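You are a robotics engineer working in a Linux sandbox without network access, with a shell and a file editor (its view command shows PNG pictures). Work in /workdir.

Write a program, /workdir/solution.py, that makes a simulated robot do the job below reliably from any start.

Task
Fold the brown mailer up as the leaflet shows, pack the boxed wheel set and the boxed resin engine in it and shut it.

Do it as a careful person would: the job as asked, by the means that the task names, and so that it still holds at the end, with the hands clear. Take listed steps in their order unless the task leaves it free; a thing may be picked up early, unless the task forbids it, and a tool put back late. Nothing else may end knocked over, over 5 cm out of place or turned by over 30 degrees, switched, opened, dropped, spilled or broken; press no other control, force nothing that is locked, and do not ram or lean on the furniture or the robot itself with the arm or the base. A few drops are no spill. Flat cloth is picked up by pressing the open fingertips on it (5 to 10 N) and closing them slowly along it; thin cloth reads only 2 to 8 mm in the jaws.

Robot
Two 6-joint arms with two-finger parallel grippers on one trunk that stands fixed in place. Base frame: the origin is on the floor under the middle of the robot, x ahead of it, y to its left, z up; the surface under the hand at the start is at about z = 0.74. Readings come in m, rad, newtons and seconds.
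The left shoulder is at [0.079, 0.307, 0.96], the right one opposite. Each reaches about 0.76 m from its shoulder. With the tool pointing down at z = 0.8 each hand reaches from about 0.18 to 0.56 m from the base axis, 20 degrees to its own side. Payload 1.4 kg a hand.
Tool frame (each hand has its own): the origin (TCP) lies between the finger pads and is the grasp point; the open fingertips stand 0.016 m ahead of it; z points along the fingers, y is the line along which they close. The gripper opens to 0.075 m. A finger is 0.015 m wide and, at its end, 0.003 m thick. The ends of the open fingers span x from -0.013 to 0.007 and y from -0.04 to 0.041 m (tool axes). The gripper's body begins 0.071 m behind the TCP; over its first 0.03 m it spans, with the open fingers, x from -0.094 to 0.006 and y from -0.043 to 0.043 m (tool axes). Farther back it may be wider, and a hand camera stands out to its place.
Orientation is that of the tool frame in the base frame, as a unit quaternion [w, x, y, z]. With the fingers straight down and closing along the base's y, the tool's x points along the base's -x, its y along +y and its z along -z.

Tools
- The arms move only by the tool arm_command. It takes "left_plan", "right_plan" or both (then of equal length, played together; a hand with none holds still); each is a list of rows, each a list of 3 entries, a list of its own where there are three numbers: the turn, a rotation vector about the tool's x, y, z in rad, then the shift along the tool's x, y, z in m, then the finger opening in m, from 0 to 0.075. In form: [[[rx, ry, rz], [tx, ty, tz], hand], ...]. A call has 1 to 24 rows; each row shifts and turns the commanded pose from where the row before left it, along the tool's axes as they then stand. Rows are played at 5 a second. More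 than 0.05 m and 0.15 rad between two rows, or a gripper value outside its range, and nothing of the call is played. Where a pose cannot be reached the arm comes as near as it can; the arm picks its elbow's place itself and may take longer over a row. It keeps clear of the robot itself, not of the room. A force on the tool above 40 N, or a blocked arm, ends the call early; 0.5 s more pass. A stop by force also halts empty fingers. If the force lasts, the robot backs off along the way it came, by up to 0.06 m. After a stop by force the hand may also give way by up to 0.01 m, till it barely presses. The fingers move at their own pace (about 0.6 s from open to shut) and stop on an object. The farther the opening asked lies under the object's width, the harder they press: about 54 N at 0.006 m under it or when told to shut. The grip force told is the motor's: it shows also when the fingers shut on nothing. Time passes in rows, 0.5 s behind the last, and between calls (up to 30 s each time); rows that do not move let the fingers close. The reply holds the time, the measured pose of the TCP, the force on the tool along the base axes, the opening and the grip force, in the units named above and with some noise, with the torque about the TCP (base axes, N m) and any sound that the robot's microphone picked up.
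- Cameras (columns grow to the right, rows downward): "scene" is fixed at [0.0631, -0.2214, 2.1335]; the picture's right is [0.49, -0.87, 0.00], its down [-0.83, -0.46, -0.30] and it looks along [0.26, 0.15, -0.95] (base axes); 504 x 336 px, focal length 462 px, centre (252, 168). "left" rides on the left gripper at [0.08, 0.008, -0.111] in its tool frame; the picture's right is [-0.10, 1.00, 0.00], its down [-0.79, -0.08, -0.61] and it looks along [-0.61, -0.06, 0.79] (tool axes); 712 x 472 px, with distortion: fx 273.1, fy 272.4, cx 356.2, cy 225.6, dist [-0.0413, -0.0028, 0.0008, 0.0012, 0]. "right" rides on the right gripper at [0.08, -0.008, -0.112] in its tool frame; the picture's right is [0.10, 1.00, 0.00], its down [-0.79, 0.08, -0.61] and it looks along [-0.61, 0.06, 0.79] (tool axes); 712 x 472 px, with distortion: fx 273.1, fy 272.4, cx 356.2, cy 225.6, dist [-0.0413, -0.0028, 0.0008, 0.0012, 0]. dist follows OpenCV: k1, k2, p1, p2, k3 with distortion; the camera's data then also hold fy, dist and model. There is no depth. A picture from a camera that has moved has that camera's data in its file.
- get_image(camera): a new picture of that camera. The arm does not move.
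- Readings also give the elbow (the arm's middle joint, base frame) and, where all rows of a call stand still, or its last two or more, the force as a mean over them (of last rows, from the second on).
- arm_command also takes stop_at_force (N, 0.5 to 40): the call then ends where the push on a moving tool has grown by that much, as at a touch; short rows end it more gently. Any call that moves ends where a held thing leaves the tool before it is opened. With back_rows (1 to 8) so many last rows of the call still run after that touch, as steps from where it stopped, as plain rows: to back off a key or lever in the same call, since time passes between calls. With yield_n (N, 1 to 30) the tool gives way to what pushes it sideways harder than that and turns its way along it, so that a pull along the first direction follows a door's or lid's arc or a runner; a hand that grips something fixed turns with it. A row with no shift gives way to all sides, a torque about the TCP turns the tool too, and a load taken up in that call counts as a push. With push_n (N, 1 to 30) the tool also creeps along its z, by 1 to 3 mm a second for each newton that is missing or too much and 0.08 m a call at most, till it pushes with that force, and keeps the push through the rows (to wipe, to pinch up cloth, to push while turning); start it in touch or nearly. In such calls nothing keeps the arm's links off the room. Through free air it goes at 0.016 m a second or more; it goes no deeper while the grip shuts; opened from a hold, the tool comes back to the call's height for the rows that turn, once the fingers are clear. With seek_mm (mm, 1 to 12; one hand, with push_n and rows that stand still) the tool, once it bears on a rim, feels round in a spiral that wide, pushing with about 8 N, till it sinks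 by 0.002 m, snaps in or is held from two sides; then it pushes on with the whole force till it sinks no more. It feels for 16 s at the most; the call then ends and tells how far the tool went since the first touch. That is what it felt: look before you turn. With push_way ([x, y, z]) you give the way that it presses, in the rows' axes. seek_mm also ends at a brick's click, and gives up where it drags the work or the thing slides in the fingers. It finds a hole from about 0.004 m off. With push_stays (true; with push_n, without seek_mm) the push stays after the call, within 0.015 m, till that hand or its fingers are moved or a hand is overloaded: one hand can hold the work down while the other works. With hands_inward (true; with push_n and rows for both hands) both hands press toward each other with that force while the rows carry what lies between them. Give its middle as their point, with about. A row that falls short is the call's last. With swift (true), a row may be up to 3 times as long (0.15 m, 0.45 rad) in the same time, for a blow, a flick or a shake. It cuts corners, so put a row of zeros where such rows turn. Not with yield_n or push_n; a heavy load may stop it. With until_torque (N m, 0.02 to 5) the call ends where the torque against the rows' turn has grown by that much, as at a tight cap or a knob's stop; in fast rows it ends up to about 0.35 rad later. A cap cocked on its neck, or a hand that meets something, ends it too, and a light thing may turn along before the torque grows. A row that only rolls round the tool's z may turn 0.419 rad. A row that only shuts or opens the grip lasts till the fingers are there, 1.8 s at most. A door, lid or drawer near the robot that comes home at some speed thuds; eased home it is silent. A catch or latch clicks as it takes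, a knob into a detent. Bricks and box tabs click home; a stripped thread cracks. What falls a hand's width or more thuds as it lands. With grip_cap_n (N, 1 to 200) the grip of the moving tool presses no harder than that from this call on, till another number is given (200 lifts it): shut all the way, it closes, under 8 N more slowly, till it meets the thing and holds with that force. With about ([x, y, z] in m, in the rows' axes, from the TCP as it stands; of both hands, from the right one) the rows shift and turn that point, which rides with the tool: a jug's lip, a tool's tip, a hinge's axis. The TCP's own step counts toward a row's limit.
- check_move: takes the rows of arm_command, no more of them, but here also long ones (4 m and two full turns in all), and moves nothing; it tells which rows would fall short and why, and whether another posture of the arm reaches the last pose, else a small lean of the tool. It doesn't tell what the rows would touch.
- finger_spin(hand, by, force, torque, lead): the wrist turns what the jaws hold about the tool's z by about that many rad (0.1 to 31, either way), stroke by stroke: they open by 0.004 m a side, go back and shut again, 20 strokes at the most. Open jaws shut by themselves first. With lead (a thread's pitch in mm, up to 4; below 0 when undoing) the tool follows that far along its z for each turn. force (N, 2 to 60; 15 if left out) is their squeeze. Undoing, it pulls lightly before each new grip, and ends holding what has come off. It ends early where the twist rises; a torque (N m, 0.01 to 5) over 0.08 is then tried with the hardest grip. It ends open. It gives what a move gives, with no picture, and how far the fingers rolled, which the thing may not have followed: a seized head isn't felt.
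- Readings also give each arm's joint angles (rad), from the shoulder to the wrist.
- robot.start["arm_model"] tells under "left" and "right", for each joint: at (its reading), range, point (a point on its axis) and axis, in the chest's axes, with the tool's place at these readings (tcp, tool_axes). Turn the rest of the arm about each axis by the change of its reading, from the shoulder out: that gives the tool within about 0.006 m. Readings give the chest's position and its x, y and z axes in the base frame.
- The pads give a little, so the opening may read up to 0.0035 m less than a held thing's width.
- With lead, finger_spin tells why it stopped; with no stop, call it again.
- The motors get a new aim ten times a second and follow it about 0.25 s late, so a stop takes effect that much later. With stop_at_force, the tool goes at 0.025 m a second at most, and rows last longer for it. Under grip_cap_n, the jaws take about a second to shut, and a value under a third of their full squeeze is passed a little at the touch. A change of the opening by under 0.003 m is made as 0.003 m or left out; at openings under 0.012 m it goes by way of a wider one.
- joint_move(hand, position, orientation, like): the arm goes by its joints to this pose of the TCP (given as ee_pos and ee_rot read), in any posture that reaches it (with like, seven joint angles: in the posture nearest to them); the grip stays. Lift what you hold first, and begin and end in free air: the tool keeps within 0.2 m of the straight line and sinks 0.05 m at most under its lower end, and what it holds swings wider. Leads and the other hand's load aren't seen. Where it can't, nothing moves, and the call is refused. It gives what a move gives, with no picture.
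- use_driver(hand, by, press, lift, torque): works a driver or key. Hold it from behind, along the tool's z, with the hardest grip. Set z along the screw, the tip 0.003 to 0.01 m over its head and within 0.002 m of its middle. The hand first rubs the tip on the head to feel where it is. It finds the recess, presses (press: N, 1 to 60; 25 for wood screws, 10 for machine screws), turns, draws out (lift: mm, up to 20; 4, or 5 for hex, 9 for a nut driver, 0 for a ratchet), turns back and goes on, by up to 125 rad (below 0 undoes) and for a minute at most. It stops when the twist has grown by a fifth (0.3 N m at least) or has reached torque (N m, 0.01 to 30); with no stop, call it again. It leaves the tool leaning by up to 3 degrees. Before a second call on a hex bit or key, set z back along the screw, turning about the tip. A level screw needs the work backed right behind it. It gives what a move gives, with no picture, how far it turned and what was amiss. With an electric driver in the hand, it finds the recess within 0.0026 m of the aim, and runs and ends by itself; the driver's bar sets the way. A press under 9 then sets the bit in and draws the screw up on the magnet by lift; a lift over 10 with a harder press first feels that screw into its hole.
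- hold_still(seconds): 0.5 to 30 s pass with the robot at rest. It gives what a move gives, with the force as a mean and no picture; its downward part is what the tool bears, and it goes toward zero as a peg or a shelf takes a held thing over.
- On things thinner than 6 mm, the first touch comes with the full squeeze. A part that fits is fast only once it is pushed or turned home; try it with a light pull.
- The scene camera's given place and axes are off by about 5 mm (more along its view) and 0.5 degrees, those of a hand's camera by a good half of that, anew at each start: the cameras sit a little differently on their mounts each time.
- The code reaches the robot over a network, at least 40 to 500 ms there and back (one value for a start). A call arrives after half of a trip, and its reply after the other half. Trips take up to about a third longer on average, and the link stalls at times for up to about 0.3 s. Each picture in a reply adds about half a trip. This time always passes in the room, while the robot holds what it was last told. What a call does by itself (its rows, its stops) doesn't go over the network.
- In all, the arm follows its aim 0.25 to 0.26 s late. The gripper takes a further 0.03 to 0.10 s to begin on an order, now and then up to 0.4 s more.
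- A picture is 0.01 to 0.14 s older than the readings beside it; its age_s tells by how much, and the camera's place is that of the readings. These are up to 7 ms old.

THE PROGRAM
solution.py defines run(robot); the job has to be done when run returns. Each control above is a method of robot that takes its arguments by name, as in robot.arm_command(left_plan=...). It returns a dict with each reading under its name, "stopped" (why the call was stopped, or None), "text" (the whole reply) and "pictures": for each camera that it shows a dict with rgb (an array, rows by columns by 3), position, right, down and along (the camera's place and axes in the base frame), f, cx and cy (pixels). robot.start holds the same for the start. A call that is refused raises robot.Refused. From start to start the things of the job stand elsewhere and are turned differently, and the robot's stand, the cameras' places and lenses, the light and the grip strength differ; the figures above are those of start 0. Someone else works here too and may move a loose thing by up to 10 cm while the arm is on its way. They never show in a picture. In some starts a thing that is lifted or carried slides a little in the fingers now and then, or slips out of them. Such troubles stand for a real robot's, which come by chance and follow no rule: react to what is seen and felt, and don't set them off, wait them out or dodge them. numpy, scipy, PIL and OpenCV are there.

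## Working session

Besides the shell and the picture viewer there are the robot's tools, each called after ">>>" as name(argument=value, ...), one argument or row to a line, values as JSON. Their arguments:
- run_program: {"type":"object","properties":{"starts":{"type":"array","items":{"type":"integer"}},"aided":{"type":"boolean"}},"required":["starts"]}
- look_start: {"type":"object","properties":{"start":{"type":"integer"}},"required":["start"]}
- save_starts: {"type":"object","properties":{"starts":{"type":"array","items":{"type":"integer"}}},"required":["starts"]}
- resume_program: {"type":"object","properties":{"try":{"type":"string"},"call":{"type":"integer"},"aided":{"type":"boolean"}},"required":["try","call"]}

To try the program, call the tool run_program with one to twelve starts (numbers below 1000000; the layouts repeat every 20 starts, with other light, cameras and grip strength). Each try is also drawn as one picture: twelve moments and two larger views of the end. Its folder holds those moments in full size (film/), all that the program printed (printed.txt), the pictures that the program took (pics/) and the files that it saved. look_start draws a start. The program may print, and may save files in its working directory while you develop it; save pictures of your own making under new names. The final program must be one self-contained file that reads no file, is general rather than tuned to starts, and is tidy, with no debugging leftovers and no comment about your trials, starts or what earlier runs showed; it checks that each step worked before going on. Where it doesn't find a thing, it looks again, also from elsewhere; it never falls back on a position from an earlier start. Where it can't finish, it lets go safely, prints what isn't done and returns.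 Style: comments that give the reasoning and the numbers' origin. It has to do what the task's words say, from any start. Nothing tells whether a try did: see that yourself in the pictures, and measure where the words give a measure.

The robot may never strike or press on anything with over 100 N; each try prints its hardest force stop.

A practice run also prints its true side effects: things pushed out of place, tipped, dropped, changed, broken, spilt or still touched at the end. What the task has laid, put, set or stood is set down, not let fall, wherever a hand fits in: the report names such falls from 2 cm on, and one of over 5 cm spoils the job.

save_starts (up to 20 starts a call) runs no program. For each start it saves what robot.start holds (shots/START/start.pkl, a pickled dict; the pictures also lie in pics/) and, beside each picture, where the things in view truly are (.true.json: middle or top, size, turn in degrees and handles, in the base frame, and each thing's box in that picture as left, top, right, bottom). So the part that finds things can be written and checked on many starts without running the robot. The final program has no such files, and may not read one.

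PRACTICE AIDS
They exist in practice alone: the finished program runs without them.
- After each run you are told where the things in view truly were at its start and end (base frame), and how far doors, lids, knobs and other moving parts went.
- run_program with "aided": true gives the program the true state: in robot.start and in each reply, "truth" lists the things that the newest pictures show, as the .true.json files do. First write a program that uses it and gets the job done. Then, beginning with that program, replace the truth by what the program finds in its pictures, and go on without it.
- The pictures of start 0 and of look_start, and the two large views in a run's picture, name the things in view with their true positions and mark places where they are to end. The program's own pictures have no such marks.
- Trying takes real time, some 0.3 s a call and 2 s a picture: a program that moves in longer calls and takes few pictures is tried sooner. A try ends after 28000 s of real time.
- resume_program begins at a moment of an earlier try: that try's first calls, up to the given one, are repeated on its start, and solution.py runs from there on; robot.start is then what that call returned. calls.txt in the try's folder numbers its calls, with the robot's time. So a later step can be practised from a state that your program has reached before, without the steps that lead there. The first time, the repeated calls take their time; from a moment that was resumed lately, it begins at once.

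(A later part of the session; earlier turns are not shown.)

```bash
cd /workdir; cat src/d_job.py src/e_fold.py; cat dev/harness.py dev/mk.py
```

```text
def pointing(azimuth, tilt=0, roll=0):
    """Tool axes with the fingers `tilt` degrees off straight down toward `azimuth`; unrolled, the camera trails."""
    return rot("z", azimuth) @ rot("y", -tilt) @ rot("z", roll) @ DOWN


def toward(dx, dy, camera):
    """Tool axes with the fingers slanting by dx and dy degrees toward x and y, and the camera at azimuth `camera`."""
    z = unit(np.array([*np.tan(np.radians([dx, dy])), -1]))
    return turn(unit(np.cross([0, 0, -1], z)) * np.arccos(-z[2])) @ rot("z", camera + 180) @ DOWN


def edgewise(azimuth, camera):
    """Tool axes with the fingers in a panel's plane toward `azimuth`, the camera to their left (1) or right (-1)."""
    return pointing(azimuth, 90, -90 * camera)


class Job:
    def __init__(self, robot):
        self.rig = Rig(robot)
        self.mailer = None

    def at(self, hand, point, R, opening=0, finger=0, push=(0, 0, 0)):
        """Pose with a fingertip (-1, 1, or 0 for midway) at `point`.

        All is in mm and the mailer's frame, written for the left hand and mirrored for the right."""
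        mirror = np.array([1, SIDE[hand], 1])
        axes = self.mailer.axes * mirror
        R, tip = axes @ R * mirror, np.array([4, finger * opening / 2, 16]) * mirror * MM
        return Pose(self.mailer.origin + axes @ point * MM - R @ tip, R, opening * MM, axes @ push, tip)

    def on(self, hand, panel, point, R, opening=0, finger=0, push=(0, 0, 0), **folds):
        """As `at`, for a place on the flat blank that is carried along by `panel` as the creases stand, or as `folds` say."""
        shape = self.mailer.folded(hand, **folds)
        carry, origin = (part[NAMES.index(panel_name(hand, panel))] for part in shape.frames())
        carry = carry @ shape.axes.T
        flat = self.at(hand, point, R, opening, finger, push)
        return flat._replace(p=origin + carry @ (flat.p - shape.origin), R=carry @ flat.R)

    def place(self, hand, panel, point, **folds):
        """Where a place on the flat blank gets to, in the terms of `at`."""
        pose = self.on(hand, panel, point, DOWN, **folds)
        return (pose.p + pose.R @ pose.contact - self.mailer.origin) @ self.mailer.axes * [1, SIDE[hand], 1] / MM

    def park(self, hand, opening=0):
        return Pose(np.array([0.3, SIDE[hand] * 0.42, 0.94]), rot("z", -SIDE[hand] * 30) @ rot("y", -10) @ DOWN, opening)

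    def calibrate(self):
        rig, cal = self.rig, self.rig.calibration
        rig.move(**{h: Pose(np.array([0.3, SIDE[h] * 0.2, 0.95]), rot("z", -SIDE[h] * 60) @ DOWN, OPEN) for h in HANDS})
        views = [rig.look(h) for h in HANDS]
        mounted = {v.name: cal.learn_mount(v) for v in views}
        rig.move(**{h: self.park(h) for h in HANDS})
        views.append(rig.look("scene"))
        found = sorted(((search_blank(v), v) for v in views), key=lambda f: -f[0][0])
        blank = Mailer(*found[0][0][1:])
        def learn(view):
            support, cal.x, cal.cov = cal.match(view, blank)
            self.mailer = blank.moved(np.r_[cal.x[cal.PLACE], np.zeros(16)])
            LOG(view.name, int(np.nansum(support)), np.isfinite(support).sum(), self.mailer.state[:3] * [1000, 1000, 57.3])
        for _, view in found:
            learn(view)
        for h in HANDS:
            for point, azimuth, tilt, roll in (((40, 140, 90), -90, 35, 0), ((30, 40, 150), -50, 15, 0), ((30, 0, 90), -30, 30, 50),
                                               ((60, 0, 70), -50, 5, 0), ((0, 0, 80), -60, 30, -70), ((20, 100, 60), -70, 5, -30)):
                try:
                    rig.move(**{h: self.at(h, point, pointing(azimuth, tilt, roll), 0 if mounted[h] else 75)})
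                except Trouble:
                    LOG('skip', h, point)
                    continue
                view = rig.look(h)
                mounted[h] = mounted[h] or cal.learn_mount(view)
                learn(view)
            rig.move(**{h: self.park(h)})
        LOG(mounted)

    def glide(self, **paths):
        self.rig.move(step=0.03, **paths)

    def press(self, hand, point, R, force, opening=75, finger=0, above=60):
        """Come down on the card and bear on it."""
        self.glide(**{hand: [self.at(hand, (*point, z), R, opening, finger) for z in (above, 14)]})
        self.rig.move(step=0.005, rest=1, **{hand: [self.at(hand, (*point, 1), R, opening, finger, (0, 0, -f)) for f in (0, force)]})

    def lift(self, *hands, by=0.06):
        rig = self.rig
        free = {h: Pose(*rig.pose(h)[:2], rig.aim[h].opening) for h in hands}
        rig.move(step=0.02, **{h: [pose._replace(p=pose.p + [0, 0, z]) for z in (0.004, by)] for h, pose in free.items()})

    def anchor(self, hand):
        self.press(hand, (-12, 57), pointing(0, 21), 15, 30, above=130)

    def drag(self, hand, goal, x=40, tilt=10):
        rig = self.rig
        R = pointing(0, tilt)
        self.press(hand, (x, 0), R, 10, above=110)
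        held = rig.pose(hand)
        before = self.mailer.moved(0)
        self.mailer.state[:3] = goal
        way = np.r_[unit(self.mailer.state[:2] - before.state[:2]), 0]
        end = self.at(hand, (x, 0, 1), R, 75, 0, (0, 0, -10))
        rig.move(step=0.012, rest=2, **{hand: end._replace(push=end.push + 3 * way)})
        now = rig.pose(hand)
        spin = rotvec(now.R @ held.R.T)[2]
        tips = [pose.p + pose.R @ end.contact for pose in (held, now)]
        self.mailer.state[:3] = *(tips[1] + turn([0, 0, spin]) @ (before.origin - tips[0]))[:2], before.state[2] + spin
        self.lift(hand, by=0.11)

    def tip_up(self, hand, point, outward, R, width, lean=48):
        """Bear on the card at `point` beside a crease, pinch the panel's far edge, about `width` away, and tip it up.

        Returns the width of the pinch: a panel that already stands steeply slides up the closing finger."""
        rig = self.rig
        outward = np.array([*outward, 0])
        finger = -np.sign(R[:, 1] @ outward)

        def pose(degrees, opening, force, z=1, shared=False, under=0):
            p = self.at(hand, (*point, z), turn(np.cross(outward, [0, 0, 1]) * np.radians(degrees)) @ R, opening, finger, (0, 0, -force))
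            return p._replace(opening=max(opening - under, 0) * MM, contact=p.contact * [1, 0.6 if shared else 1, 1])

        self.glide(**{hand: [pose(-2, 75, 0, z) for z in (70, 15)]})
        rig.move(step=0.004, rest=1, **{hand: [pose(-2, 75, 0), pose(-2, 75, 15, shared=True)]})
        while True:
            rig.move(step=0.005, rest=3, squeeze=9, **{hand: pose(-2, width, 15, shared=True, under=8)})
            felt = rig.pose(hand).opening / MM
            if width <= 10 or rig.reading[hand + "_grasp_force"] > 5 and felt > width - 6:
                break
            width = max(10, width - (8 if width > 45 else 16))
        rig.move(step=0.001, **{hand: pose(1, felt, 15, under=10)})
        while lean > 10 and not rig.reaches(hand, pose(lean + 2, felt, 15)):
            lean -= 3
        rig.move(step=0.008, rest=15 if felt < 25 else 3, **{hand: pose(lean, felt, 15, under=12)})
        rig.move(step=0.01, squeeze=200, **{hand: [pose(lean / 2, max(felt, 20), 12), pose(0, 75, 6)]})
        self.lift(hand, by=0.07)
        return felt

    def take(self, hand, panel, point, R, opening=30, away=0.04):
        """Slide the open fingers over a panel and grip it by its faces."""
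        rig = self.rig
        pose = self.on(hand, panel, (*point, 0), R, opening)
        near = pose._replace(p=pose.p - away * pose.R[:, 2])
        self.glide(**{hand: [near._replace(p=near.p + [0, 0, 0.05]), near]})
        rig.move(step=0.008, **{hand: pose})
        rig.move(step=0.005, rest=2, squeeze=200, **{hand: pose._replace(opening=0)})

    def bend(self, hand, panel, point, R, stages, down=5, inward=0, rest=1):
        """Lead a gripped panel through the given fold angles, bearing down so that the bottom stays on the table."""
        path = []
        for folds in stages:
            change = self.mailer.folded(hand, **folds).state - self.mailer.state
            count = 1 + int(np.degrees(np.abs(change).max()) / 15)
            for _ in range(count):
                self.mailer = self.mailer.moved(change / count)
                path.append(self.on(hand, panel, (*point, 0), R, push=(0, -inward, -down)))
        self.rig.move(step=0.01, rest=rest, **{hand: path})

    def leave(self, hand, away=0.04, opening=0.03):
        """Open and draw back along the fingers, then up."""
        rig = self.rig
        pose = Pose(*rig.pose(hand)[:2], opening)
        rig.move(step=0.008, rest=1, **{hand: pose})
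        pose = pose._replace(p=pose.p - away * pose.R[:, 2])
        rig.move(step=0.015, **{hand: [pose, pose._replace(p=pose.p + [0, 0, 0.05])]})

    def raise_side(self, hand):
        rig = self.rig
        grip = ("inner", (-15, 190), edgewise(-68, -1))
        under = [self.at(hand, (-15, y, z), rot("x", 35) @ grip[2], 30, 1) for y, z in ((245, 80), (245, 14), (240, 8), (192, 8))]
        self.glide(**{hand: under[:2]})
        self.mailer = self.mailer.folded(hand, outer=6, top=2, inner=33)
        rig.move(step=0.008, rest=2, squeeze=200, **{hand: under[2:] + [self.on(hand, "inner", (-15, 190, 0), grip[2], w) for w in (16, 0)]})
        self.bend(hand, *grip, [dict(outer=30, top=4, inner=45), dict(outer=102, top=0, inner=-2)], down=0, inward=2.5, rest=12)
        self.bend(hand, *grip, [dict(outer=55, top=1, inner=18)], down=0)
        self.leave(hand, 0.04, 0.05)

    def pinching(self, hand, outer, top, inner, force=0):
        folds = dict(outer=outer, top=top, inner=inner)
        tip = self.place(hand, "inner", (-5, 199, -1.4), **folds)
        _, across, up = (self.place(hand, "outer", (-5, 130, -1.4), **folds) - tip) * [1, 1, -1]
        lean = min(57, np.degrees(np.arctan2(up, across)))
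        pose = self.at(hand, tip, rot("x", -lean) @ pointing(0, 24), np.hypot(up, across), -1, (0, -force, 0))
        return pose._replace(contact=pose.contact * [1, 0, 1])

    def erect(self, hand, wall):
        grip = {"front": ("front ear", (-90, 122), edgewise(-8, -1)), "back": ("back ear", (90, 127), edgewise(-130, -1))}[wall]
        self.take(hand, *grip, 40, 0.045)
        self.bend(hand, *grip, [{wall: 90, wall + "_ear": 88}], down=5)

    def seat(self, hand):
        rig, other = self.rig, OTHER[hand]

        def prop(y, z, opening, down=0):
            return self.at(other, (-3, -y, z), rot("x", -48) @ pointing(0, 24), opening, 1, (0, 0, -down))

        def ridge(z, force=0):
            return self.at(hand, (-22, 87, z), toward(18, -16, 145), push=(0, 0, -force))

        self.glide(**{other: [prop(-30, 130, 15), prop(20, 70, 15)]})
        rig.move(step=0.01, **{other: [prop(50, 20, 15), prop(68, 10, 15)]})
        rig.move(step=0.004, rest=2, **{other: [prop(68, 4, 15), prop(68, 4, 15, 10), prop(68, 4, 27, 10)]})
        rig.move(step=0.01, **{hand: [self.at(hand, (-5, 90, z), pointing(0, 24), 22) for z in (35, 35, 35, 85)] + [ridge(85)]})
        rig.move(step=0.004, rest=2, **{hand: [ridge(69), ridge(67, 8)]})
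        for force in (22, 26, 30, 34):
            rig.move(step=0.004, rest=4, **{hand: ridge(65, force)})
            if "click" in rig.reading.get("heard", ""):
                break
        rig.move(step=0.004, rest=4, **{hand: ridge(65, force + 2)})
        self.lift(hand)
        rig.move(step=0.006, **{other: [prop(68, 4, 12, 10), prop(68, 6, 12)]})
        self.glide(**{other: [prop(50, 20, 12), prop(20, 70, 12), prop(-30, 130, 12)]})
# ---- development harness
import pickle, base64, time, traceback
np.set_printoptions(precision=1,suppress=True,linewidth=220)
SHORT={'front wall':'F','back wall':'B','lid':'L','tuck flap':'T'}
LONG={'front wall':'front','back wall':'back','lid':'lid','tuck flap':'flap'}
for _h in HANDS:
    for _a,_b,_c in(('front ear','fe','front ear'),('back ear','be','back ear'),('outer wall','o','outer'),('wall top','t','top'),('inner wall','i','inner'),('lid wing','w','wing')):
        SHORT[_h+' '+_a]=_h[0]+_b; LONG[_h+' '+_a]=_h+' '+_c
class Spy:
    def __init__(s,robot,n=0):
        s._r=robot; s.start=robot.start; s.Refused=robot.Refused; s.n=n; s.log=[]; s.truth=robot.start.get('truth'); s.rig=None; s.job=None; s.verbose=False; s.prev={}
    def true_mailer(s):
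        return s.prev
    def changes(s):
        out=[]
        for t in s.truth or []:
            n=t['name']
            if n=='brown mailer': k,v='M',(round(t['centre'][0]*1000),round(t['centre'][1]*1000),round(t['centre'][2]*1000-741),round(t['yaw']+90),t['tilt'])
            elif n.startswith('boxed'): k,v=n[6:11],(round(t['centre'][0]*1000),round(t['centre'][1]*1000),round(t['centre'][2]*1000-749),round(t['yaw']),t['tilt'])
            elif 'now' in t and n[13:] in SHORT: k,v=SHORT[n[13:]],round(t['now'])
            else: continue
            if s.prev.get(k,0)!=v: out.append(f'{k}={v}'.replace(' ',''))
            s.prev[k]=v
        T={t['name'][13:]:t for t in s.truth or []}
        for k,wall,sg in(('B','back',1),('F','front',-1)):
            ears=[T[n] for n in T if n.endswith(wall+' ear')]
            if wall+' wall' not in T and ears and 'M' in s.prev:
                M=s.prev['M']; t=ears[0]; c=rot('z',M[3]).T@(np.array(t['centre'])*1000-[M[0],M[1],741+M[2]])
                if len(ears)>1: c2=rot('z',M[3]).T@(np.array(ears[1]['centre'])*1000-[M[0],M[1],741+M[2]])
                a=lambda c,t:np.degrees(np.arctan2(c[2],sg*c[0]-56.5)-np.arctan2(25*np.sin(np.radians(t['now'])),30))
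                v=round(a(c,t) if len(ears)<2 else (a(c,t)+a(c2,ears[1]))/2)
                if abs(v-s.prev.get(k,0))>4: out.append(f'{k}~{v}'); s.prev[k]=v
        return ' '.join(out)
    def __getattr__(s,name):
        def call(**kw):
            r=getattr(s._r,name)(**kw); s.n+=1; s.truth=r.get('truth')
            ex={k:v for k,v in r.items() if not k.startswith(('left_','right_','chest','text','time','truth','pictures','taken','stops so','stopped in')) and 'joints allow' not in k and v}
            ch=s.changes(); msg=''
            e=dict(n=s.n,name=name,r={k:v for k,v in r.items() if k!='pictures'},true=dict(s.prev))
            if name=='get_image':
                e.update(cam=kw['camera'],pic=r['pictures'][kw['camera']],reading={k:v for k,v in s.rig.reading.items() if k!='pictures'},x=s.rig.calibration.x.copy()); msg='pic '+kw['camera']
                if getattr(s.job,'mailer',None) is not None: e['state']=s.job.mailer.state.copy()
            elif 'left_ee_pos' in r and s.rig:
                s.rig.reading=r; m=getattr(s.job,'mailer',None)
                for h in HANDS:
                    if h+'_plan' in kw and m is not None:
                        p,R,g,*_=s.rig.pose(h); f=lambda v:','.join('%.0f'%x for x in v); mir=np.array([1,SIDE[h],1])
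                        tips=[m.axes.T@(p+R@[0.004,k*SIDE[h]*g/2,0.016]-m.origin)*1000*mir for k in((-1,1) if g>0.006 else (0,))]
                        msg+=' %s %s F%s%s'%(h[0].upper(),'|'.join(map(f,tips)),','.join('%.1f'%x for x in m.axes.T@s.rig.force(h)*mir),' g%.0f/%.0f'%(g*1000,r[h+'_grasp_force']) if g>0.0005 else '')
                msg=msg.replace(', ',',')
                e['poses']={h:tuple(s.rig.pose(h)) for h in HANDS}; e['cmd']=dict(s.rig.command); e['aim']={h:tuple(a) for h,a in s.rig.aim.items()}
                if m is not None: e['state']=m.state.copy()
            s.log.append(e)
            if s.verbose or ex: LOG(s.n,msg,ch,ex or '')
            return r
        return call
_lines=[]
def LOG(*a): _lines.append(' '.join(str(x) for x in a))
def ckpt(job,name):
    spy=job.rig.robot; job.rig.robot=None
    def st(o):
        if isinstance(o,(Rig,Calibration,Arm,Mailer)): return ('__obj__',type(o).__name__,st(o.__dict__))
        if isinstance(o,Pose): return tuple(o)
        if isinstance(o,dict): return {k:st(v) for k,v in o.items() if k!='pictures'}
        return o
    pickle.dump((spy.n,spy.prev,st(job.__dict__)),open(f'ck_{name}.pkl','wb')); job.rig.robot=spy
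    LOG('CKPT',name,spy.n)
def restore(o):
    if isinstance(o,tuple) and len(o)==3 and isinstance(o[0],str) and o[0]=='__obj__':
        x=object.__new__(globals()[o[1]]); x.__dict__.update(restore(o[2]))
        if o[1]=='Rig': x.__dict__.setdefault('slack',{h:np.zeros(6) for h in HANDS})
        return x
    if isinstance(o,dict): return {k:restore(v) for k,v in o.items()}
    return o
def run(robot):
    if STATE:
        n,prev,d=pickle.loads(base64.b64decode(STATE)); spy=Spy(robot,n); spy.prev=prev
        job=object.__new__(Job); job.__dict__.update(restore(d)); job.rig.robot=spy; job.rig.aim={h:Pose(*a) for h,a in job.rig.aim.items()}
    else:
        spy=Spy(robot); job=Job(spy)
    spy.rig=job.rig; spy.job=job
    try: experiment(job,spy)
    except Exception as x: LOG([(f.name,f.line[:60]) for f in traceback.extract_tb(x.__traceback__)[1:]],repr(x)); print('EXC')
    ckpt(job,'end')
    pickle.dump(spy.log,open('log.pkl','wb')); open('log.txt','w').write('\n'.join(_lines)+'\n')
def thing(spy,name):
    t=[t for t in spy.truth if t['name']==name]; return t[0] if t else None
def sync(job,spy):
    m=np.array(spy.prev['M'],float); m=np.array([m[0]/1000,m[1]/1000,np.radians(m[3])])
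    if not hasattr(job,'off'): job.off=job.mailer.state[:3]-m
    job.mailer.state[:3]=m+job.off
    for k,v in SHORT.items():
        if v in spy.prev: job.mailer[LONG[k]]=spy.prev[v]
# mk.py x1 [RUN CKPT [CALL]]: CALL moves the checkpoint's arm state to that call of the same run
import sys,glob,base64,pickle
import numpy as np
src=''.join(open(f).read() for f in sorted(glob.glob('/workdir/src/*.py')))
st=''
if len(sys.argv)>2:
    d=sorted(glob.glob(f'/workdir/runs/{sys.argv[2]}{"" if "_" in sys.argv[2] else "_*"}'))[-1]; b=open(f'{d}/ck_{sys.argv[3]}.pkl','rb').read()
    if len(sys.argv)>4:
        _,_,J=pickle.loads(b); n=int(sys.argv[4]); L=pickle.load(open(d+'/log.pkl','rb')); e=[e for e in L if e['n']<=n and 'cmd' in e][-1]; R=J['rig'][2]
        R['reading']=e['r']; R['command']=e['cmd']; R['aim']=e.get('aim') or {h:(*e['poses'][h][:2],0 if e['r'][h+'_grasp_force']>3 else e['poses'][h][2]) for h in e['poses']}
        if 'state' in e: J['mailer'][2]['state']=e['state']
        b=pickle.dumps((n,e['true'],J))
    st=base64.b64encode(b).decode(); print(d,pickle.loads(b)[0])
out=src+'\n'+open('/workdir/dev/harness.py').read()+f'\nSTATE={st!r}\n'+open('/workdir/dev/'+sys.argv[1]+'.py').read()
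compile(out,'solution.py','exec'); open('/workdir/solution.py','w').write(out)
```

>>> resume_program(
  try="067_start16",
  call=215,
  aided=true,
)

```text
start 16: the program ran to its end; ended at 557 s after 19 calls; force stops 0; side effects: swap mailer right back ear is still touched; swap mailer left side is still touched; swap mailer left inner is still touched; swap mailer lid is still touched; picture: runs/068_start16/film.png
truly, at the start (base frame, m): brown mailer middle [0.39, -0.045, 0.741], turned -90.0 degrees; boxed wheel set middle [0.571, 0.189, 0.749], turned -130.0 degrees; brown mailer inside top [0.394, -0.045, 0.743], turned -90.0 degrees; boxed resin engine middle [0.573, -0.282, 0.749], turned -49.0 degrees; brown mailer right inner wall middle [0.39, -0.239, 0.741], turned to 0.0 degrees (shut 90.0, open 0.0); brown mailer right wall top middle [0.39, -0.205, 0.741], turned to 0.0 degrees (shut 90.0, open 0.0); brown mailer right front ear middle [0.303, -0.16, 0.741], turned to -0.0 degrees (shut 90.0, open 0.0); brown mailer left inner wall middle [0.389, 0.149, 0.741], turned to 0.0 degrees (shut 90.0, open 0.0); folded blue t-shirt middle [0.56, 0.653, 0.771], turned -89.0 degrees; brown mailer right outer wall middle [0.39, -0.17, 0.741], turned to -0.0 degrees (shut 90.0, open 0.0); folded blue t-shirt middle [0.563, 0.657, 0.75], turned -91.0 degrees; brown mailer left wall top middle [0.389, 0.115, 0.741], turned to 0.0 degrees (shut 90.0, open 0.0)
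truly, at the end (base frame, m): brown mailer middle [0.388, -0.021, 0.744], turned -90.0 degrees; boxed wheel set middle [0.571, 0.189, 0.749], turned -130.0 degrees; boxed resin engine middle [0.573, -0.282, 0.749], turned -49.0 degrees; brown mailer left wall top middle [0.387, 0.068, 0.811], turned to 56.0 degrees (shut 90.0, open 0.0); brown mailer left inner wall middle [0.387, 0.066, 0.782], turned to 123.3 degrees (shut 90.0, open 0.0); brown mailer left outer wall middle [0.387, 0.072, 0.778], turned to 90.5 degrees (shut 90.0, open 0.0); brown mailer right back ear middle [0.419, -0.111, 0.772], turned to 89.9 degrees (shut 90.0, open 0.0); brown mailer right outer wall middle [0.388, -0.139, 0.761], turned to 39.5 degrees (shut 90.0, open 0.0); brown mailer left front ear middle [0.352, 0.069, 0.779], turned to 90.0 degrees (shut 90.0, open 0.0); brown mailer left back ear middle [0.419, 0.069, 0.776], turned to 89.9 degrees (shut 90.0, open 0.0); brown mailer right front ear middle [0.351, -0.117, 0.775], turned to 76.0 degrees (shut 90.0, open 0.0); brown mailer right wall top middle [0.388, -0.166, 0.783], turned to 0.7 degrees (shut 90.0, open 0.0); brown mailer right inner wall middle [0.388, -0.184, 0.811], turned to 20.7 degrees (shut 90.0, open 0.0); brown mailer right lid wing middle [0.45, -0.128, 0.859], turned to 0.2 degrees (shut 90.0, open 0.0); brown mailer left lid wing middle [0.454, 0.082, 0.864], turned to -11.5 degrees (shut 90.0, open 0.0); brown mailer back wall middle [0.444, -0.021, 0.775], turned to 90.5 degrees (shut 90.0, open 0.0)
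truly, parts that move: brown mailer right inner wall turns from 90 (shut) to 0 (open) degrees: 0 at the start, 0 to 31.6 on the way, 20.7 at the end; brown mailer right wall top turns from 90 (shut) to 0 (open) degrees: 0 at the start, -1.5 to 4.8 on the way, 0.7 at the end; brown mailer right front ear turns from 90 (shut) to 0 (open) degrees: -0 at the start, -0 to 89 on the way, 76 at the end; brown mailer left inner wall turns from 90 (shut) to 0 (open) degrees: 0 at the start, 0 to 129.9 on the way, 123.3 at the end; brown mailer right outer wall turns from 90 (shut) to 0 (open) degrees: -0 at the start, -0 to 88.9 on the way, 39.5 at the end; brown mailer left wall top turns from 90 (shut) to 0 (open) degrees: 0 at the start, -1.3 to 56 on the way, 56 at the end; brown mailer right lid wing turns from 90 (shut) to 0 (open) degrees: 0.2 at the start, 0.2 to 0.2 on the way, 0.2 at the end; brown mailer right back ear turns from 90 (shut) to 0 (open) degrees: 64.7 at the start, 64.6 to 89.9 on the way, 89.9 at the end
EXC
```

```bash
cd /workdir; cat src/b_vision.py; cat dev/dry.py dev/design.py dev/log.sh dev/show.py dev/load.py dev/dbg.py
```

```text
# --------------------------------------------------------------------------- pictures

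class View:
    """A picture with its camera; `q` and `tool` are the readings of the arm that carries it."""

    def __init__(self, name, picture, q=None, tool=None):
        self.name, self.q, self.tool = name, q, tool
        self.rgb = np.asarray(picture["rgb"])
        self.focal = np.array([picture["f"], picture.get("fy", picture["f"])])
        self.centre = np.array([picture["cx"], picture["cy"]]) - 0.5
        self.dist = np.asarray(picture.get("dist", np.zeros(5)), float)
        axes = np.array([picture["right"], picture["down"], picture["along"]]).T
        self.told = np.array(picture["position"], float), turn(rotvec(axes))
        self.eye, self.axes = self.told
        colour = self.rgb.astype(np.float32)
        self.log = np.log((colour[..., 0] + colour[..., 1]) / 2 + 8)
        # Card and wood are warm in colour. The robot's grey parts and the leaflet are not.
        soft = cv2.GaussianBlur(colour, (0, 0), 1.0)
        foreign = ((soft[..., 0] < 60) | (soft[..., 0] - soft[..., 2] < 26)).astype(np.uint8)
        foreign = cv2.morphologyEx(foreign, cv2.MORPH_OPEN, np.ones((5, 5), np.uint8))
        self.usable = 1 - cv2.dilate(foreign, np.ones((7, 7), np.uint8))

    def correct(self, twist):
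        """Put the camera at its told pose, shifted and turned by twist."""
        self.eye, self.axes = self.told[0] + twist[:3], turn(twist[3:]) @ self.told[1]

    def project(self, points):
        """Pixels of points; those out of the lens's field go far off the picture."""
        c = (points - self.eye) @ self.axes
        xy = c[..., :2] / np.maximum(c[..., 2:], 1e-3)
        x, y, r2 = xy[..., 0], xy[..., 1], dot(xy, xy)
        k1, k2, p1, p2, k3 = self.dist
        gain = 1 + r2 * (k1 + r2 * (k2 + r2 * k3))
        bent = np.stack([x * gain + 2 * p1 * x * y + p2 * (r2 + 2 * x * x),
                         y * gain + p1 * (r2 + 2 * y * y) + 2 * p2 * x * y], -1)
        return np.where(((r2 < 4) & (c[..., 2] > 0.01))[..., None], bent * self.focal + self.centre, -1000.0)

    @staticmethod
    def sample(image, pixels, how=cv2.INTER_LINEAR):
        grid = pixels.astype(np.float32).reshape(pixels.shape[0], -1, 2)
        return cv2.remap(image, grid, None, how).reshape(pixels.shape[:-1] + image.shape[2:])

    def evidence(self, mailer, reach):
        """How much the picture looks like an edge at up to `reach` pixels across each visible mark."""
        k, at, normal, face = mailer.marks(self.eye)
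        sight = unit(self.eye - at)
        crease = MARK_CREASE[k]
        cut_shows = (dot(sight, normal) > 0.12) & ~crease
        at = at + face * (np.sign(dot(sight, face)) * ~cut_shows * CARD / 2 * MM)[:, None]
        pixel = self.project(at)
        along = unit(self.project(at + np.cross(face, normal) * MM) - pixel)
        across = along[:, ::-1] * [-1, 1]
        across *= np.sign(dot(self.project(at + normal * MM) - pixel, across))[:, None]
        offsets = np.arange(-reach - 6, reach + 6.1, 0.5)
        line = pixel[:, None] + offsets[:, None] * across[:, None]
        profile = np.mean([self.sample(self.log, line + i * along[:, None]) for i in (-1.5, -0.5, 0.5, 1.5)], 0)
        usable = self.sample(self.usable, line, cv2.INTER_NEAREST)
        usable = cv2.erode(usable, np.ones((1, 9), np.uint8))
        # Flat on the table, a far edge is a step to the brighter wood, a near edge a thin dark
        # line (the cut face) and a crease a wide, faint one.
        step = gaussian_filter1d(profile, 1.6, order=1) * 6
        thin = gaussian_filter1d(profile, 2.2, order=2) * 14
        wide = gaussian_filter1d(profile, 4.0, order=2) * 60
        strength = np.where(crease[:, None], wide, np.where(cut_shows[:, None], thin, step))
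        strength = np.tanh(np.maximum(strength, 0) / 0.15) * usable
        return k, at, pixel, across, offsets[12:-12], strength[:, 12:-12], usable[:, len(offsets) // 2] > 0

    def slopes(self, mailer, k, at, pixel, across):
        """Pixels that each mark moves across its edge with the camera's twist and the mailer's state."""
        g = np.stack([dot(self.project(at + e * 1e-4) - pixel, across) for e in np.eye(3)], 1) / 1e-4
        g[np.abs(g).max(1) > 1e5] = 0
        return np.hstack([-g, -np.cross(at - self.eye, g), dot(mailer.motion(k, at), g[:, None])])


def fit(view, mailer, mean, cov, start=None, widths=(8, 5, 3, 2, 1.4, 1.2)):
    """Fit [camera twist, change of the mailer's state], with a Gaussian prior, to the picture's edges.

    Returns the values, the picture's information on them and, for each mark, how well it found
    an edge (nan where it is hidden)."""
    z = (mean if start is None else start).copy()
    for width in widths:
        view.correct(z[:6])
        shape = mailer.moved(z[6:])
        k, at, pixel, across, offsets, strength, usable = view.evidence(shape, int(2.5 * width) + 1)
        J = view.slopes(shape, k, at, pixel, across)
        before, after = np.roll(strength, 1, 1), np.roll(strength, -1, 1)
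        peaks = ((strength >= before) & (strength > after)) * strength ** 2
        places = offsets + np.clip((before - after) / 4 / np.minimum(before + after - 2 * strength, -1e-9), -0.25, 0.25)
        z0 = z
        for _ in range(5):
            pull = peaks * np.exp(-0.5 * ((places - (J @ (z - z0))[:, None]) / width) ** 2)
            total = pull.sum(1)
            found = total / (total + 0.1)
            # Neighbouring marks err alike, so about ten of them count as one measurement.
            weighted = J.T * found / (10 * width ** 2)
            info = weighted @ J
            target = weighted @ ((pull * places).sum(1) / (total + 1e-9) + J @ (z0 - mean))
            z = mean + cov @ np.linalg.solve(info @ cov + np.eye(len(z)), target)
    view.correct(z[:6])
    support = np.full(len(MARK_PANEL), np.nan)
    support[k[usable]] = found[usable]
    return z, info, support


def search_blank(view):
    """The likeliest (x, y, yaw) of the flat blank, by matching edge directions on the table's plane."""
    cell = 0.003
    xs, ys = np.arange(-0.1, 0.9, cell), np.arange(-0.65, 0.65, cell)
    plane = np.stack(np.broadcast_arrays(xs[:, None], ys, TABLE + CARD * MM), -1)
    pixels = view.project(plane)
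    flat = cv2.GaussianBlur(view.sample(cv2.GaussianBlur(view.log, (0, 0), 0.7), pixels), (0, 0), 0.8)
    usable = cv2.erode(view.sample(view.usable, pixels, cv2.INTER_NEAREST), np.ones((7, 7), np.uint8))
    gx, gy = np.gradient(flat)
    slope = gx + 1j * gy
    # Doubling the angle makes both signs of an edge alike; the wide mean takes out the wood's grain.
    field = slope ** 2 / (np.abs(slope) ** 2 + 0.015 ** 2) * usable
    field = np.dstack([field.real, field.imag]).astype(np.float32)
    field = (cv2.GaussianBlur(field, (0, 0), 1.2) - cv2.GaussianBlur(field, (0, 0), 6)) * usable[..., None]
    spectrum = np.fft.fft2(field[..., 0] + 1j * field[..., 1], (360, 450))
    best = (-np.inf,)
    for yaw in np.radians(np.arange(-60, 61, 2.5)):
        R = turn([0, 0, yaw])
        cells = np.round(MARK_AT @ R.T / cell).astype(int)
        pattern = np.zeros(spectrum.shape, complex)
        pattern[cells[:, 0], cells[:, 1]] = (MARK_NORMAL @ R.T @ [1, 1j, 0]) ** 2
        match = np.fft.ifft2(spectrum * np.conj(np.fft.fft2(pattern))).real[:len(xs), :len(ys)]
        i, j = np.unravel_index(match.argmax(), match.shape)
        best = max(best, (match[i, j], xs[i], ys[j], yaw))
    return best


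def find_fingertip(view, expected):
    """The pixel of a dark fingertip before a bright ground near `expected`, or None."""
    u, v = np.round(expected).astype(int) - 24
    zoom = 4
    patch = cv2.resize(view.rgb[v:v + 48, u:u + 48, 0].astype(np.float32), None, fx=zoom, fy=zoom)
    dark, ground = np.percentile(patch, 3), np.median(patch[:20 * zoom])
    _, labels, stats, _ = cv2.connectedComponentsWithStats((patch < (dark + ground) / 2).astype(np.uint8))
    if ground < 2 * dark or len(stats) < 2:
        return None
    rows, columns = np.nonzero(labels == 1 + stats[1:, cv2.CC_STAT_AREA].argmax())
    top = rows < rows.min() + 3 * zoom
    # The top three rows of a clean tip are four to seven pixels wide.
    if rows.min() == 0 or not 9 < top.sum() / zoom ** 2 < 24 or (rows < rows.min() + 10 * zoom).sum() > 130 * zoom ** 2:
        return None
    return np.array([u, v - 1.7]) + (np.array([columns[top].mean(), rows[top].mean()]) + 0.5) / zoom - 0.5


class Calibration:
    """A Kalman filter over the arms' errors, the cameras' mounts and the flat blank's place."""

    ARM = {"left": slice(0, 15), "right": slice(15, 30)}
    MOUNT = {"left": slice(30, 36), "right": slice(36, 42), "scene": slice(42, 48)}
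    PLACE = slice(48, 51)
    PLAY = np.radians([0.2, 0.15, 0.15, 0.25, 0.25, 0.35])   # backlash, anew in each picture
    FINGERTIPS = np.array([[0.005, -0.0398, 0.0165], [0.005, 0.0398, 0.0165]])

    def __init__(self, arms):
        self.arms = arms
        mount = np.r_[[0.003] * 3, [0.005] * 3]
        self.x = np.zeros(51)
        self.cov = np.diag(np.r_[Arm.SPREAD, Arm.SPREAD, mount, mount, 2.5 * mount, 0.03, 0.03, 0.08] ** 2)

    def basis(self, view):
        """The camera's twist for each entry of the state, and the covariance of the rest of it."""
        A, play = np.zeros((6, 51)), np.zeros((6, 6))
        if view.name == "scene":
            A[:, self.MOUNT["scene"]] = np.eye(6)
        else:
            arm = self.arms[view.name]
            A[:, self.ARM[view.name]] = arm.error_basis(view.q, view.told[0])
            A[:, self.MOUNT[view.name]] = np.kron(np.eye(2), view.tool[1])
            play = arm.jacobian(view.q, view.told[0]) * self.PLAY
        return A, play @ play.T

    def error(self, hand, q):
        """Shift and turn from the read pose of a hand to its true one."""
        p, R, _, _ = self.arms[hand].forward(q)
        lever = R @ CAMERA       # the model was fitted at the camera
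        twist = self.arms[hand].error_basis(q, p + lever) @ self.x[self.ARM[hand]]
        return twist[:3] + lever - turn(twist[3:]) @ lever, turn(twist[3:])

    def learn_mount(self, view):
        """Where the open fingertips show in the picture tells how the camera sits on the hand."""
        p, R = view.tool
        tips = p + self.FINGERTIPS @ R.T

        def pixels(mount):
            view.correct(np.kron(np.eye(2), R) @ mount)
            return view.project(tips).ravel()

        expected = pixels(np.zeros(6))
        seen = [find_fingertip(view, e) for e in expected.reshape(2, 2)]
        if any(s is None for s in seen):
            return False
        H = np.zeros((4, 51))
        H[:, self.MOUNT[view.name]] = np.array([pixels(e * 1e-3) - expected for e in np.eye(6)]).T / 1e-3
        surprise = np.ravel(seen) - expected - H @ self.x
        S = H @ self.cov @ H.T + 0.4 ** 2 * np.eye(4)
        if surprise @ np.linalg.solve(S, surprise) > 25:
            return False
        gain = self.cov @ H.T @ np.linalg.inv(S)
        self.x, self.cov = self.x + gain @ surprise, self.cov - gain @ S @ gain.T
        return True

    def match(self, view, blank):
        """Fit the flat blank from several first guesses. Returns the marks' support and the new x, cov."""
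        camera, play = self.basis(view)
        A = np.zeros((6 + len(blank.state), 51))
        A[:6], A[6:9, self.PLACE] = camera, np.eye(3)
        mean, cov = A @ self.x, A @ self.cov @ A.T
        cov[:6, :6] += play
        results = [fit(view, blank, mean, cov, start) for start in first_guesses(view, blank, mean, cov)]
        z, info, support = max(results, key=lambda result: np.nansum(result[2]))
        A, cov, info = A[:9], cov[:9, :9], info[:9, :9]
        gain = self.cov @ A.T @ np.linalg.inv(cov)
        shrink = cov - np.linalg.inv(np.linalg.inv(cov) + info)
        return support, self.x + gain @ (z - mean)[:9], self.cov - gain @ shrink @ gain.T


def first_guesses(view, mailer, mean, cov, count=3):
    """The prior's mean, and those of many draws from the prior that put the most marks on edges."""
    view.correct(mean[:6])
    shape = mailer.moved(mean[6:])
    reach = 60
    k, at, pixel, across, _, strength, _ = view.evidence(shape, reach)
    J = view.slopes(shape, k, at, pixel, across)
    values, vectors = np.linalg.eigh(cov)
    root = vectors * np.sqrt(np.maximum(values, 0))
    random = np.random.default_rng(0)
    draws = random.standard_normal((3000, len(mean)))
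    for blur, jitter in ((4, 0.3), (3, 0.15), (2, 0.08), (1.5, 0)):
        soft = gaussian_filter1d(strength, 2 * blur) - gaussian_filter1d(strength, 8 * blur)
        soft[:, [0, -1]] = 0
        cells = np.clip(2 * (draws @ (J @ root).T + reach) + 0.5, 0, 4 * reach).astype(int)
        draws = draws[np.argsort(-soft[np.arange(len(k)), cells].sum(1))[:40]]
        if jitter:
            draws = np.repeat(draws, 50, 0) + jitter * random.standard_normal((2000, len(mean)))
    return [mean] + [mean + root @ d for d in draws[:count * 8:8]]


# kinematic dry run of solution.py: reach, body and arm-arm margins
import sys
D={}; exec(open('/workdir/dev/design.py').read(),D)
G={}; exec(open('/workdir/solution.py').read(),G); np=G['np']; import pickle,base64,os,traceback
n,prev,d=pickle.loads(base64.b64decode(G['STATE'])); Pose=G['Pose']; HANDS=G['HANDS']
job=object.__new__(G['Job']); job.__dict__.update(G['restore'](d)); rig=job.rig; rig.aim={h:Pose(*a) for h,a in rig.aim.items()}
class S:
    verbose=False; log=[]
    def __getattr__(s,k): return lambda **kw:{}
spy=S(); spy.prev=prev; rig.robot=spy
for a in sys.argv[1:]:
    k,v=a.split('='); 
    if k=='x': job.mailer.state[0]=float(v)
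    else: prev[k]=float(v)
G['sync'](job,spy)
for a in sys.argv[1:]:
    if a[:2]=='x=': job.mailer.state[0]=float(a[2:])
G['ckpt']=lambda *a:None; G['sync']=lambda *a,**k:None; rig.look=lambda c:None
Q={h:rig.joints(h) for h in HANDS}; cur={h:Pose(*rig.command[h],rig.aim[h].opening) for h in HANDS}; T=[0]; LAST=[0]
def where(): return ' < '.join([SRC[f.lineno-1].strip()[:50] for f in traceback.extract_stack() if f.name not in('<module>','where','play','move','glide','plan','go')][::-1][:2])
SRC=open('/workdir/solution.py').read().split('\n')
def play(poses,squeeze=None,*a,**k):
    bd=gap=99; jm=(99,)
    for i in range(max(map(len,poses.values()))):
        T[0]+=0.2
        for h in poses: cur[h]=poses[h][i]; Q[h]=rig.arms[h].inverse(cur[h].p,cur[h].R,Q[h])[0]
        for h in poses: l=rig.arms[h].limits; m=np.degrees(np.minimum(Q[h]-l[:,0],l[:,1]-Q[h])); jm=min(jm,(round(m.min()),h[0]+str(m.argmin()+1)))
        if i%2 and i<len(poses[h])-1: continue
        C={h:D['cloud'](h,cur[h],Q[h]) for h in HANDS}
        for h in poses: c,r=C[h]; bd=min(bd,(np.hypot(np.maximum(c[:,0]-150,0),np.maximum(c[:,2]-880,0))-r).min())
        (a,ra),(b,rb)=C.values(); gap=min(gap,(np.linalg.norm(a[:,None]-b,axis=2)-ra[:,None]-rb).min())
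    T[0]+=0.8
    for h in poses:
        r=rig.reading; rig.command[h]=cur[h][:2]; r[h+'_ee_pos']=cur[h].p; r[h+'_ee_rot']=np.roll(G['Rotation'].from_matrix(cur[h].R).as_quat(),1); r[h+'_joint angles']=np.insert(Q[h],2,0); r[h+'_grip_width']=cur[h].opening+(0.008 if squeeze==9 else 0); r[h+'_grasp_force']=10
    hits=[h[0]+':%s:%.0f(%s@%.0f)'%(k,*v) for h in HANDS for k,v in D['clear'](rig.aim[h]._replace(opening=max(rig.aim[h].opening,0.003)),job.mailer,lim=5).items() if v[2]>42 or k=='table' and v[0]<-3.5]
    if hits and hits!=LAST[0]: print('near',*hits,where()[-50:])
    LAST[0]=hits
    if bd<20 or gap<15 or jm[0]<8: print('body %.0f gap %.0f'%(bd,gap),jm,where())
rig.play=play
plan0=rig.plan
def plan(paths,step):
    r=plan0(paths,step)
    if r is None:
        print('UNREACHABLE',[['j%d:%.0f'%(x[2]+1,x[1]) for x in [D['reach'](h,P) for P in paths[h]]] for h in paths],where())
        for h in paths: Q[h]=D['reach'](h,paths[h][-1])[0]
        return {h:[Pose(*rig.arms[h].forward(Q[h])[:2],paths[h][-1].opening)] for h in paths}
    return r
rig.plan=plan
G['experiment'](job,spy); print('dry ok, %.0f s'%T[0])
exec(open('/workdir/dev/load.py').read())
from scipy.spatial import ConvexHull
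np.set_printoptions(precision=1)
job=load_job('011','cal'); rig=job.rig; arms=rig.arms; rig.calibration.x[:]=0; at=job.at
KEY={v:LONG[k] for k,v in SHORT.items()}
def box(x=0.36,y=0,yaw=0,**ang):
    m=Mailer(x,y,np.radians(yaw))
    for k,v in ang.items():
        for kk in ([k] if k in KEY else ['l'+k,'r'+k]): m[KEY[kk]]=v
    job.mailer=m; return m
def _cyl(x,r,z0,z1): return [(x+r*np.cos(a),r*np.sin(a),z) for a in np.arange(8)*np.pi/4 for z in(z0,z1)]
def _blk(x0,x1,y0,y1,z): return [(x,y,z) for x in(x0,x1) for y in(y0,y1)]
PIECES=[]
for s in(-1,1):
    PIECES+=[('f%+d'%s,s,_blk(-4,7,0,3*s,16)+_blk(-45,7,0,16*s,-30)),('u%+d'%s,s,_blk(-45,7,0,16*s,-30)+_blk(-88,7,0,23*s,-58)+_blk(-88,7,0,23*s,-71))]
PIECES+=[('palm',0,_blk(-94,6,-43,43,-71)+_blk(-94,6,-43,43,-98)),('cyl',0,_cyl(-44,32,-98,-215)),('cam',0,_blk(70,105,-22,22,-102)+_blk(70,105,-22,22,-138)),('rod',0,_blk(-15,80,-12,12,-118)+_blk(-15,80,-12,12,-130))]
HULLS=[ConvexHull(np.array(p[2],float)) for p in PIECES]
def _edgepts(h):
    E={tuple(sorted((a,b))) for s in h.simplices for a in s for b in s if a!=b}
    return np.vstack([np.linspace(h.points[a],h.points[b],7) for a,b in E])
HP=[np.unique(_edgepts(h).round(2),axis=0) for h in HULLS]
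def _grid(i):
    o=np.array(PANELS[NAMES[i]][3]); pts=[np.linspace(a,b,int(np.linalg.norm(a-b)/2)+2) for a,b in zip(o,np.roll(o,-1,0))]
    return np.c_[np.vstack(pts),np.zeros(sum(map(len,pts)))]
GRID=[_grid(i) for i in range(len(NAMES))]
SH={v:k for k,v in KEY.items()}; SH['bottom']='bot'
def clear(P,m=None,lim=8):
    m=m or job.mailer; Rs,ts=m.frames(); out={}
    for (name,s,_),h,hp in zip(PIECES,HULLS,HP):
        o=P.p*1000+P.R@[0,s*P.opening*500,0]; W=hp@P.R.T+o
        out['table']=min(out.get('table',(99,)),(W[:,2].min()-740,name,16-hp[W[:,2].argmin(),2]))
        for i,n in enumerate(NAMES):
            L=(GRID[i]@Rs[i].T+ts[i]*1000-o)@P.R; d=(L@h.equations[:,:3].T+h.equations[:,3]).max(1)-1.4; k=d.argmin(); best=(d[k],name,16-L[k,2])
            A=(W-ts[i]*1000)@Rs[i]; e=np.maximum((A@BOUNDS[i][:,:3].T+BOUNDS[i][:,3]*1000).max(1),np.abs(A[:,2])-1.4); k=e.argmin()
            out[SH[n]]=min(out.get(SH[n],(99,)),best,(e[k],name,16-hp[k,2]))
    return {k:v for k,v in out.items() if v[0]<lim}
Q0={h:np.array([0,0.2,1.6,1.3,1.57,0]) for h in HANDS}
def reach(h,P,q=None):
    best=None
    for q0 in([q] if q is not None else [])+[Q0[h]]:
        q1,miss=arms[h].inverse(P.p,P.R,q0); q1,miss=arms[h].inverse(P.p,P.R,q1)
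        if best is None or miss<best[1]-1e-4: best=(q1,miss)
        if miss<1e-3: break
    q1,miss=best; lim=arms[h].limits; mg=np.degrees(np.minimum(q1-lim[:,0],lim[:,1]-q1))
    return q1,(mg.min() if miss<1e-3 else -miss*1000),mg.argmin()
def cloud(h,P,q):
    pts=[(hp[::3]+[0,s*P.opening*500,0])@P.R.T+P.p*1000 for (_,s,_),hp in zip(PIECES,HP)]
    p,R,PP,A=arms[h].forward(q); w=p+R@[-0.044,0,-0.167]; j4=PP[3]+A[3]*((w-PP[3])@A[3]); el=PP[2]+A[2]*((w-PP[2])@A[2])
    S=np.array([w+A[4]*0.06,j4]+[j4+(el-j4)*s for s in(.25,.5)])*1000; pts=np.vstack(pts)
    return np.vstack([pts,S]),np.r_[np.zeros(len(pts)),42,45,35,35]
def report(tag='',lim=8,**poses):
    s=str(tag); C={}
    for h,P in poses.items():
        q,mg,j=reach(h,P); C[h]=c,r=cloud(h,P,q)
        bd=(np.hypot(np.maximum(c[:,0]-150,0),np.maximum(c[:,2]-880,0))-r).min()
        s+=' |%s j%d:%.0f'%(h[0].upper(),j+1,mg)+(' body%.0f'%bd if bd<25 else '')+' '+' '.join('%s:%.0f(%s@%.0f)'%(k,*v) for k,v in clear(P,lim=lim).items())
    if len(C)==2:
        (a,ra),(b,rb)=C.values(); s+=' |gap %.0f hg %d'%((np.linalg.norm(a[:,None]-b,axis=2)-ra[:,None]-rb).min(),hgap(*poses.values()))
    print(s)
def render(poses,m=None,az=-60,el=30,size=400,scale=1.0):
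    m=m or job.mailer; Rs,ts=m.frames(); Rv=rot('z',az)@rot('y',el); pts=[];col=[]
    light=unit(np.array([-.3,.4,1]))
    for i,n in enumerate(NAMES):
        o=np.array(PANELS[n][3]); g=np.stack(np.meshgrid(np.arange(o[:,0].min(),o[:,0].max(),.6/scale),np.arange(o[:,1].min(),o[:,1].max(),.6/scale),[0]),-1).reshape(-1,3)
        e=(g@BOUNDS[i][:,:3].T+BOUNDS[i][:,3]*1000).max(1); g=g[e<0]; e=e[e<0]
        pts.append(g@Rs[i].T+ts[i]*1000); col.append(np.outer(np.where(e>-1,.3,.65+.35*abs(Rs[i][:,2]@light)),[235,180,120]))
    for P in poses:
        for (name,s,_),h in zip(PIECES,HULLS):
            for tri,eq in zip(h.simplices,h.equations):
                T=(h.points[tri]+[0,s*P.opening*500,0])@P.R.T+P.p*1000; n=int(max(np.linalg.norm(T-np.roll(T,1,0),axis=1))*1.5*scale)+2
                u,v=np.meshgrid(np.linspace(0,1,n),np.linspace(0,1,n)); k=u+v<=1
                pts.append(T[0]+np.outer(u[k],T[1]-T[0])+np.outer(v[k],T[2]-T[0])); col.append(np.tile(np.array([90,110,200] if name=='cam' else [130,130,135])*(.8+.4*(P.R@eq[:3])@light),(k.sum(),1)))
    c=(np.vstack(pts)-m.origin*1000-[0,0,70])@Rv; col=np.vstack(col); k=np.argsort(-c[:,0]); c=c[k]; col=col[k]
    u=(size/2-c[:,1]*scale).astype(int); v=(size/2-c[:,2]*scale).astype(int); k=(u>=0)&(u<size)&(v>=0)&(v<size)
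    im=np.full((size,size,3),245,np.uint8); im[v[k],u[k]]=np.clip(col[k],0,255); return im
def toward(dx,dy,roll_az):
    """tool pointing (dx,dy,-1); camera side toward azimuth roll_az"""
    z=unit(np.array([np.tan(np.radians(dx)),np.tan(np.radians(dy)),-1.])); return turn(unit(np.cross([0,0,-1],z))*np.arccos(-z[2]))@rot('z',roll_az+180)@DOWN
def hgap(P,Q):
    best=99
    for A,B in((P,Q),(Q,P)):
        W=np.vstack([(hp+[0,s*A.opening*500,0])@A.R.T+A.p*1000 for (_,s,_),hp in zip(PIECES,HP)])
        for (n,s,_),h in zip(PIECES,HULLS):
            L=(W-B.p*1000)@B.R-[0,s*B.opening*500,0]; best=min(best,(L@h.equations[:,:3].T+h.equations[:,3]).max(1).min())
    return round(best)
cd /workdir; date +%T; d=$(ls -dt runs/* | head -1); cat $d/log.txt
import sys,glob,os
from PIL import Image,ImageDraw
a=sys.argv[1:]
d=sorted(glob.glob('/workdir/runs/*'),key=os.path.getmtime)[-1]
if a and a[0].startswith('r='): d=sorted(glob.glob(f'/workdir/runs/{a.pop(0)[2:]}*'))[-1]
cols=3; w=500
if a and a[0].startswith('c='): cols=int(a.pop(0)[2:]); w=min(1000,1500//cols)
fs=[f for f in sorted(glob.glob(d+'/pics/*.png')) if not os.path.basename(f).startswith('000')]
if a and a[0] in('scene','left','right'): k=a.pop(0); fs=[f for f in fs if k in os.path.basename(f)]
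if a: fs=eval('fs['+a[0]+']') if ':' in a[0] else [fs[int(i)] for i in a[0].split(',')]
if not fs: sys.exit('no pictures')
h=w*2//3; W=Image.new('RGB',(w*cols,h*((len(fs)+cols-1)//cols)))
for i,f in enumerate(fs):
    im=Image.open(f); im=im if 'scene' in f else im.rotate(180); im=im.resize((w,h),Image.LANCZOS); ImageDraw.Draw(im).text((3,3),os.path.basename(f),fill=(255,0,0)); W.paste(im,((i%cols)*w,(i//cols)*h))
W.save('/workdir/v/a.png'); print(d,len(fs))
import glob,pickle,sys
exec(''.join(open(f).read() for f in sorted(glob.glob('/workdir/src/*.py'))))
STATE=''
exec(open('/workdir/dev/harness.py').read()); exec(open('/workdir/dev/dbg.py').read())
def load_job(run,name):
    n,prev,d=pickle.load(open(sorted(glob.glob(f'/workdir/runs/{run}*/ck_{name}.pkl'))[-1],'rb'))
    job=object.__new__(Job); job.__dict__.update(restore(d)); job.rig.aim={h:Pose(*a) for h,a in job.rig.aim.items()}; return job
def load_log(run): return pickle.load(open(sorted(glob.glob(f'/workdir/runs/{run}*/log.pkl'))[-1],'rb'))
def draw(view,mailer,support=None,zoom=1):
    im=cv2.resize(view.rgb,None,fx=zoom,fy=zoom,interpolation=cv2.INTER_CUBIC)
    k,at,pixel,*_=view.evidence(mailer,1)
    for i,p in zip(k,pixel):
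        s=1 if support is None else support[i]
        col=(0,0,255) if np.isnan(s) else (0,255,0) if s>0.5 else (255,0,0)
        cv2.circle(im,(int((p[0]+.5)*zoom),int((p[1]+.5)*zoom)),1,col,-1)
    return im if view.name=='scene' else im[::-1,::-1].copy()
def sheet(ims,path,cols=3,size=(600,400)):
    ims=[cv2.resize(i,size,interpolation=cv2.INTER_AREA) for i in ims]
    while len(ims)%cols: ims.append(np.zeros_like(ims[0]))
    cv2.imwrite(path,np.vstack([np.hstack(ims[i:i+cols]) for i in range(0,len(ims),cols)])[...,::-1])
import pickle,time,sys,glob
np.set_printoptions(precision=2,suppress=True,linewidth=200)
```

```bash
cd /workdir; sh dev/log.sh
```

```text
19:17:51
216  L -5,185,85|-5,222,28 F0.4,-0.2,0.3 g68/0  
217  L -3,70,96|-4,105,41 F0.5,0.1,0.7 g65/0 lt=6 li=37 lo=90 lfe=90 lbe=90 B=65 
218  L -2,56,77|-1,93,44 F0.6,-1.0,-2.2 g49/0 lt=14 li=56 lo=95 lfe=102 lbe=101 
219  R -19,46,120|-19,77,120 F-0.3,0.3,0.4 g31/0 M=(385,-11,0,0,0) lt=13 li=57 lo=94 lfe=100 lbe=99 rfe=66 
{'M': (386, -14, 0, 0, 0), 'wheel': (571, 189, 0, -130, 0), 'resin': (573, -282, 0, -49, 0), 'rfe': 88, 'rt': 1, 'ro': 40, 'ri': 21, 'li': 62, 'lt': 13, 'lfe': 90, 'lo': 90, 'F': 90, 'rbe': 65, 'lbe': 91, 'B': 65, 'lw': -12, 'L': 0, 'T': 0, 'rw': 0}
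{'M': (386, -16, 0, 0, 0), 'wheel': (571, 189, 0, -130, 0), 'resin': (573, -282, 0, -49, 0), 'rfe': 76, 'rt': 1, 'ro': 40, 'ri': 21, 'li': 63, 'lt': 11, 'lfe': 90, 'lo': 90, 'F': 82, 'rbe': 87, 'lbe': 90, 'B': 89, 'lw': -12, 'L': 0, 'T': 0, 'rw': 0}
CKPT leftup 229
230  L 0,58,65|1,93,44 F0.7,-2.7,-2.7 g41/1 M=(387,-17,0,0,0) lt=12 li=88 rbe=88 
231  L 0,61,56|1,91,45 F0.6,-1.9,-2.8 g32/2 M=(387,-18,0,0,0) lt=11 li=106 
232  L 1,66,47|1,90,44 F0.8,-1.4,-2.7 g24/1 M=(387,-20,0,0,0) lt=8 li=130 rbe=89 
233  L 1,75,43|1,92,45 F0.5,-0.5,-2.5 g17/11 lt=32 li=129 
234  L 1,81,44|1,95,51 F0.5,3.2,-2.2 g16/56 M=(388,-21,3,0,1) lt=56 li=123 rbe=90 {'left hand out of reach, approached as far as the arm can': 'row 7 (row 7: the arm would meet the other arm; short by 0.001 m and 0.052 rad)'}
[('experiment', 'rig.move(step=0.006,**{h:job.pinching(h,*a)})'), ('move', 'self.play({h: rows + rows[-1:] * rest for h, rows in poses.i'), ('play', 'raise Trouble(f"a move ended early: {stop}")')] Trouble('a move ended early: left hand out of reach, approached as far as the arm can')
CKPT end 234
```

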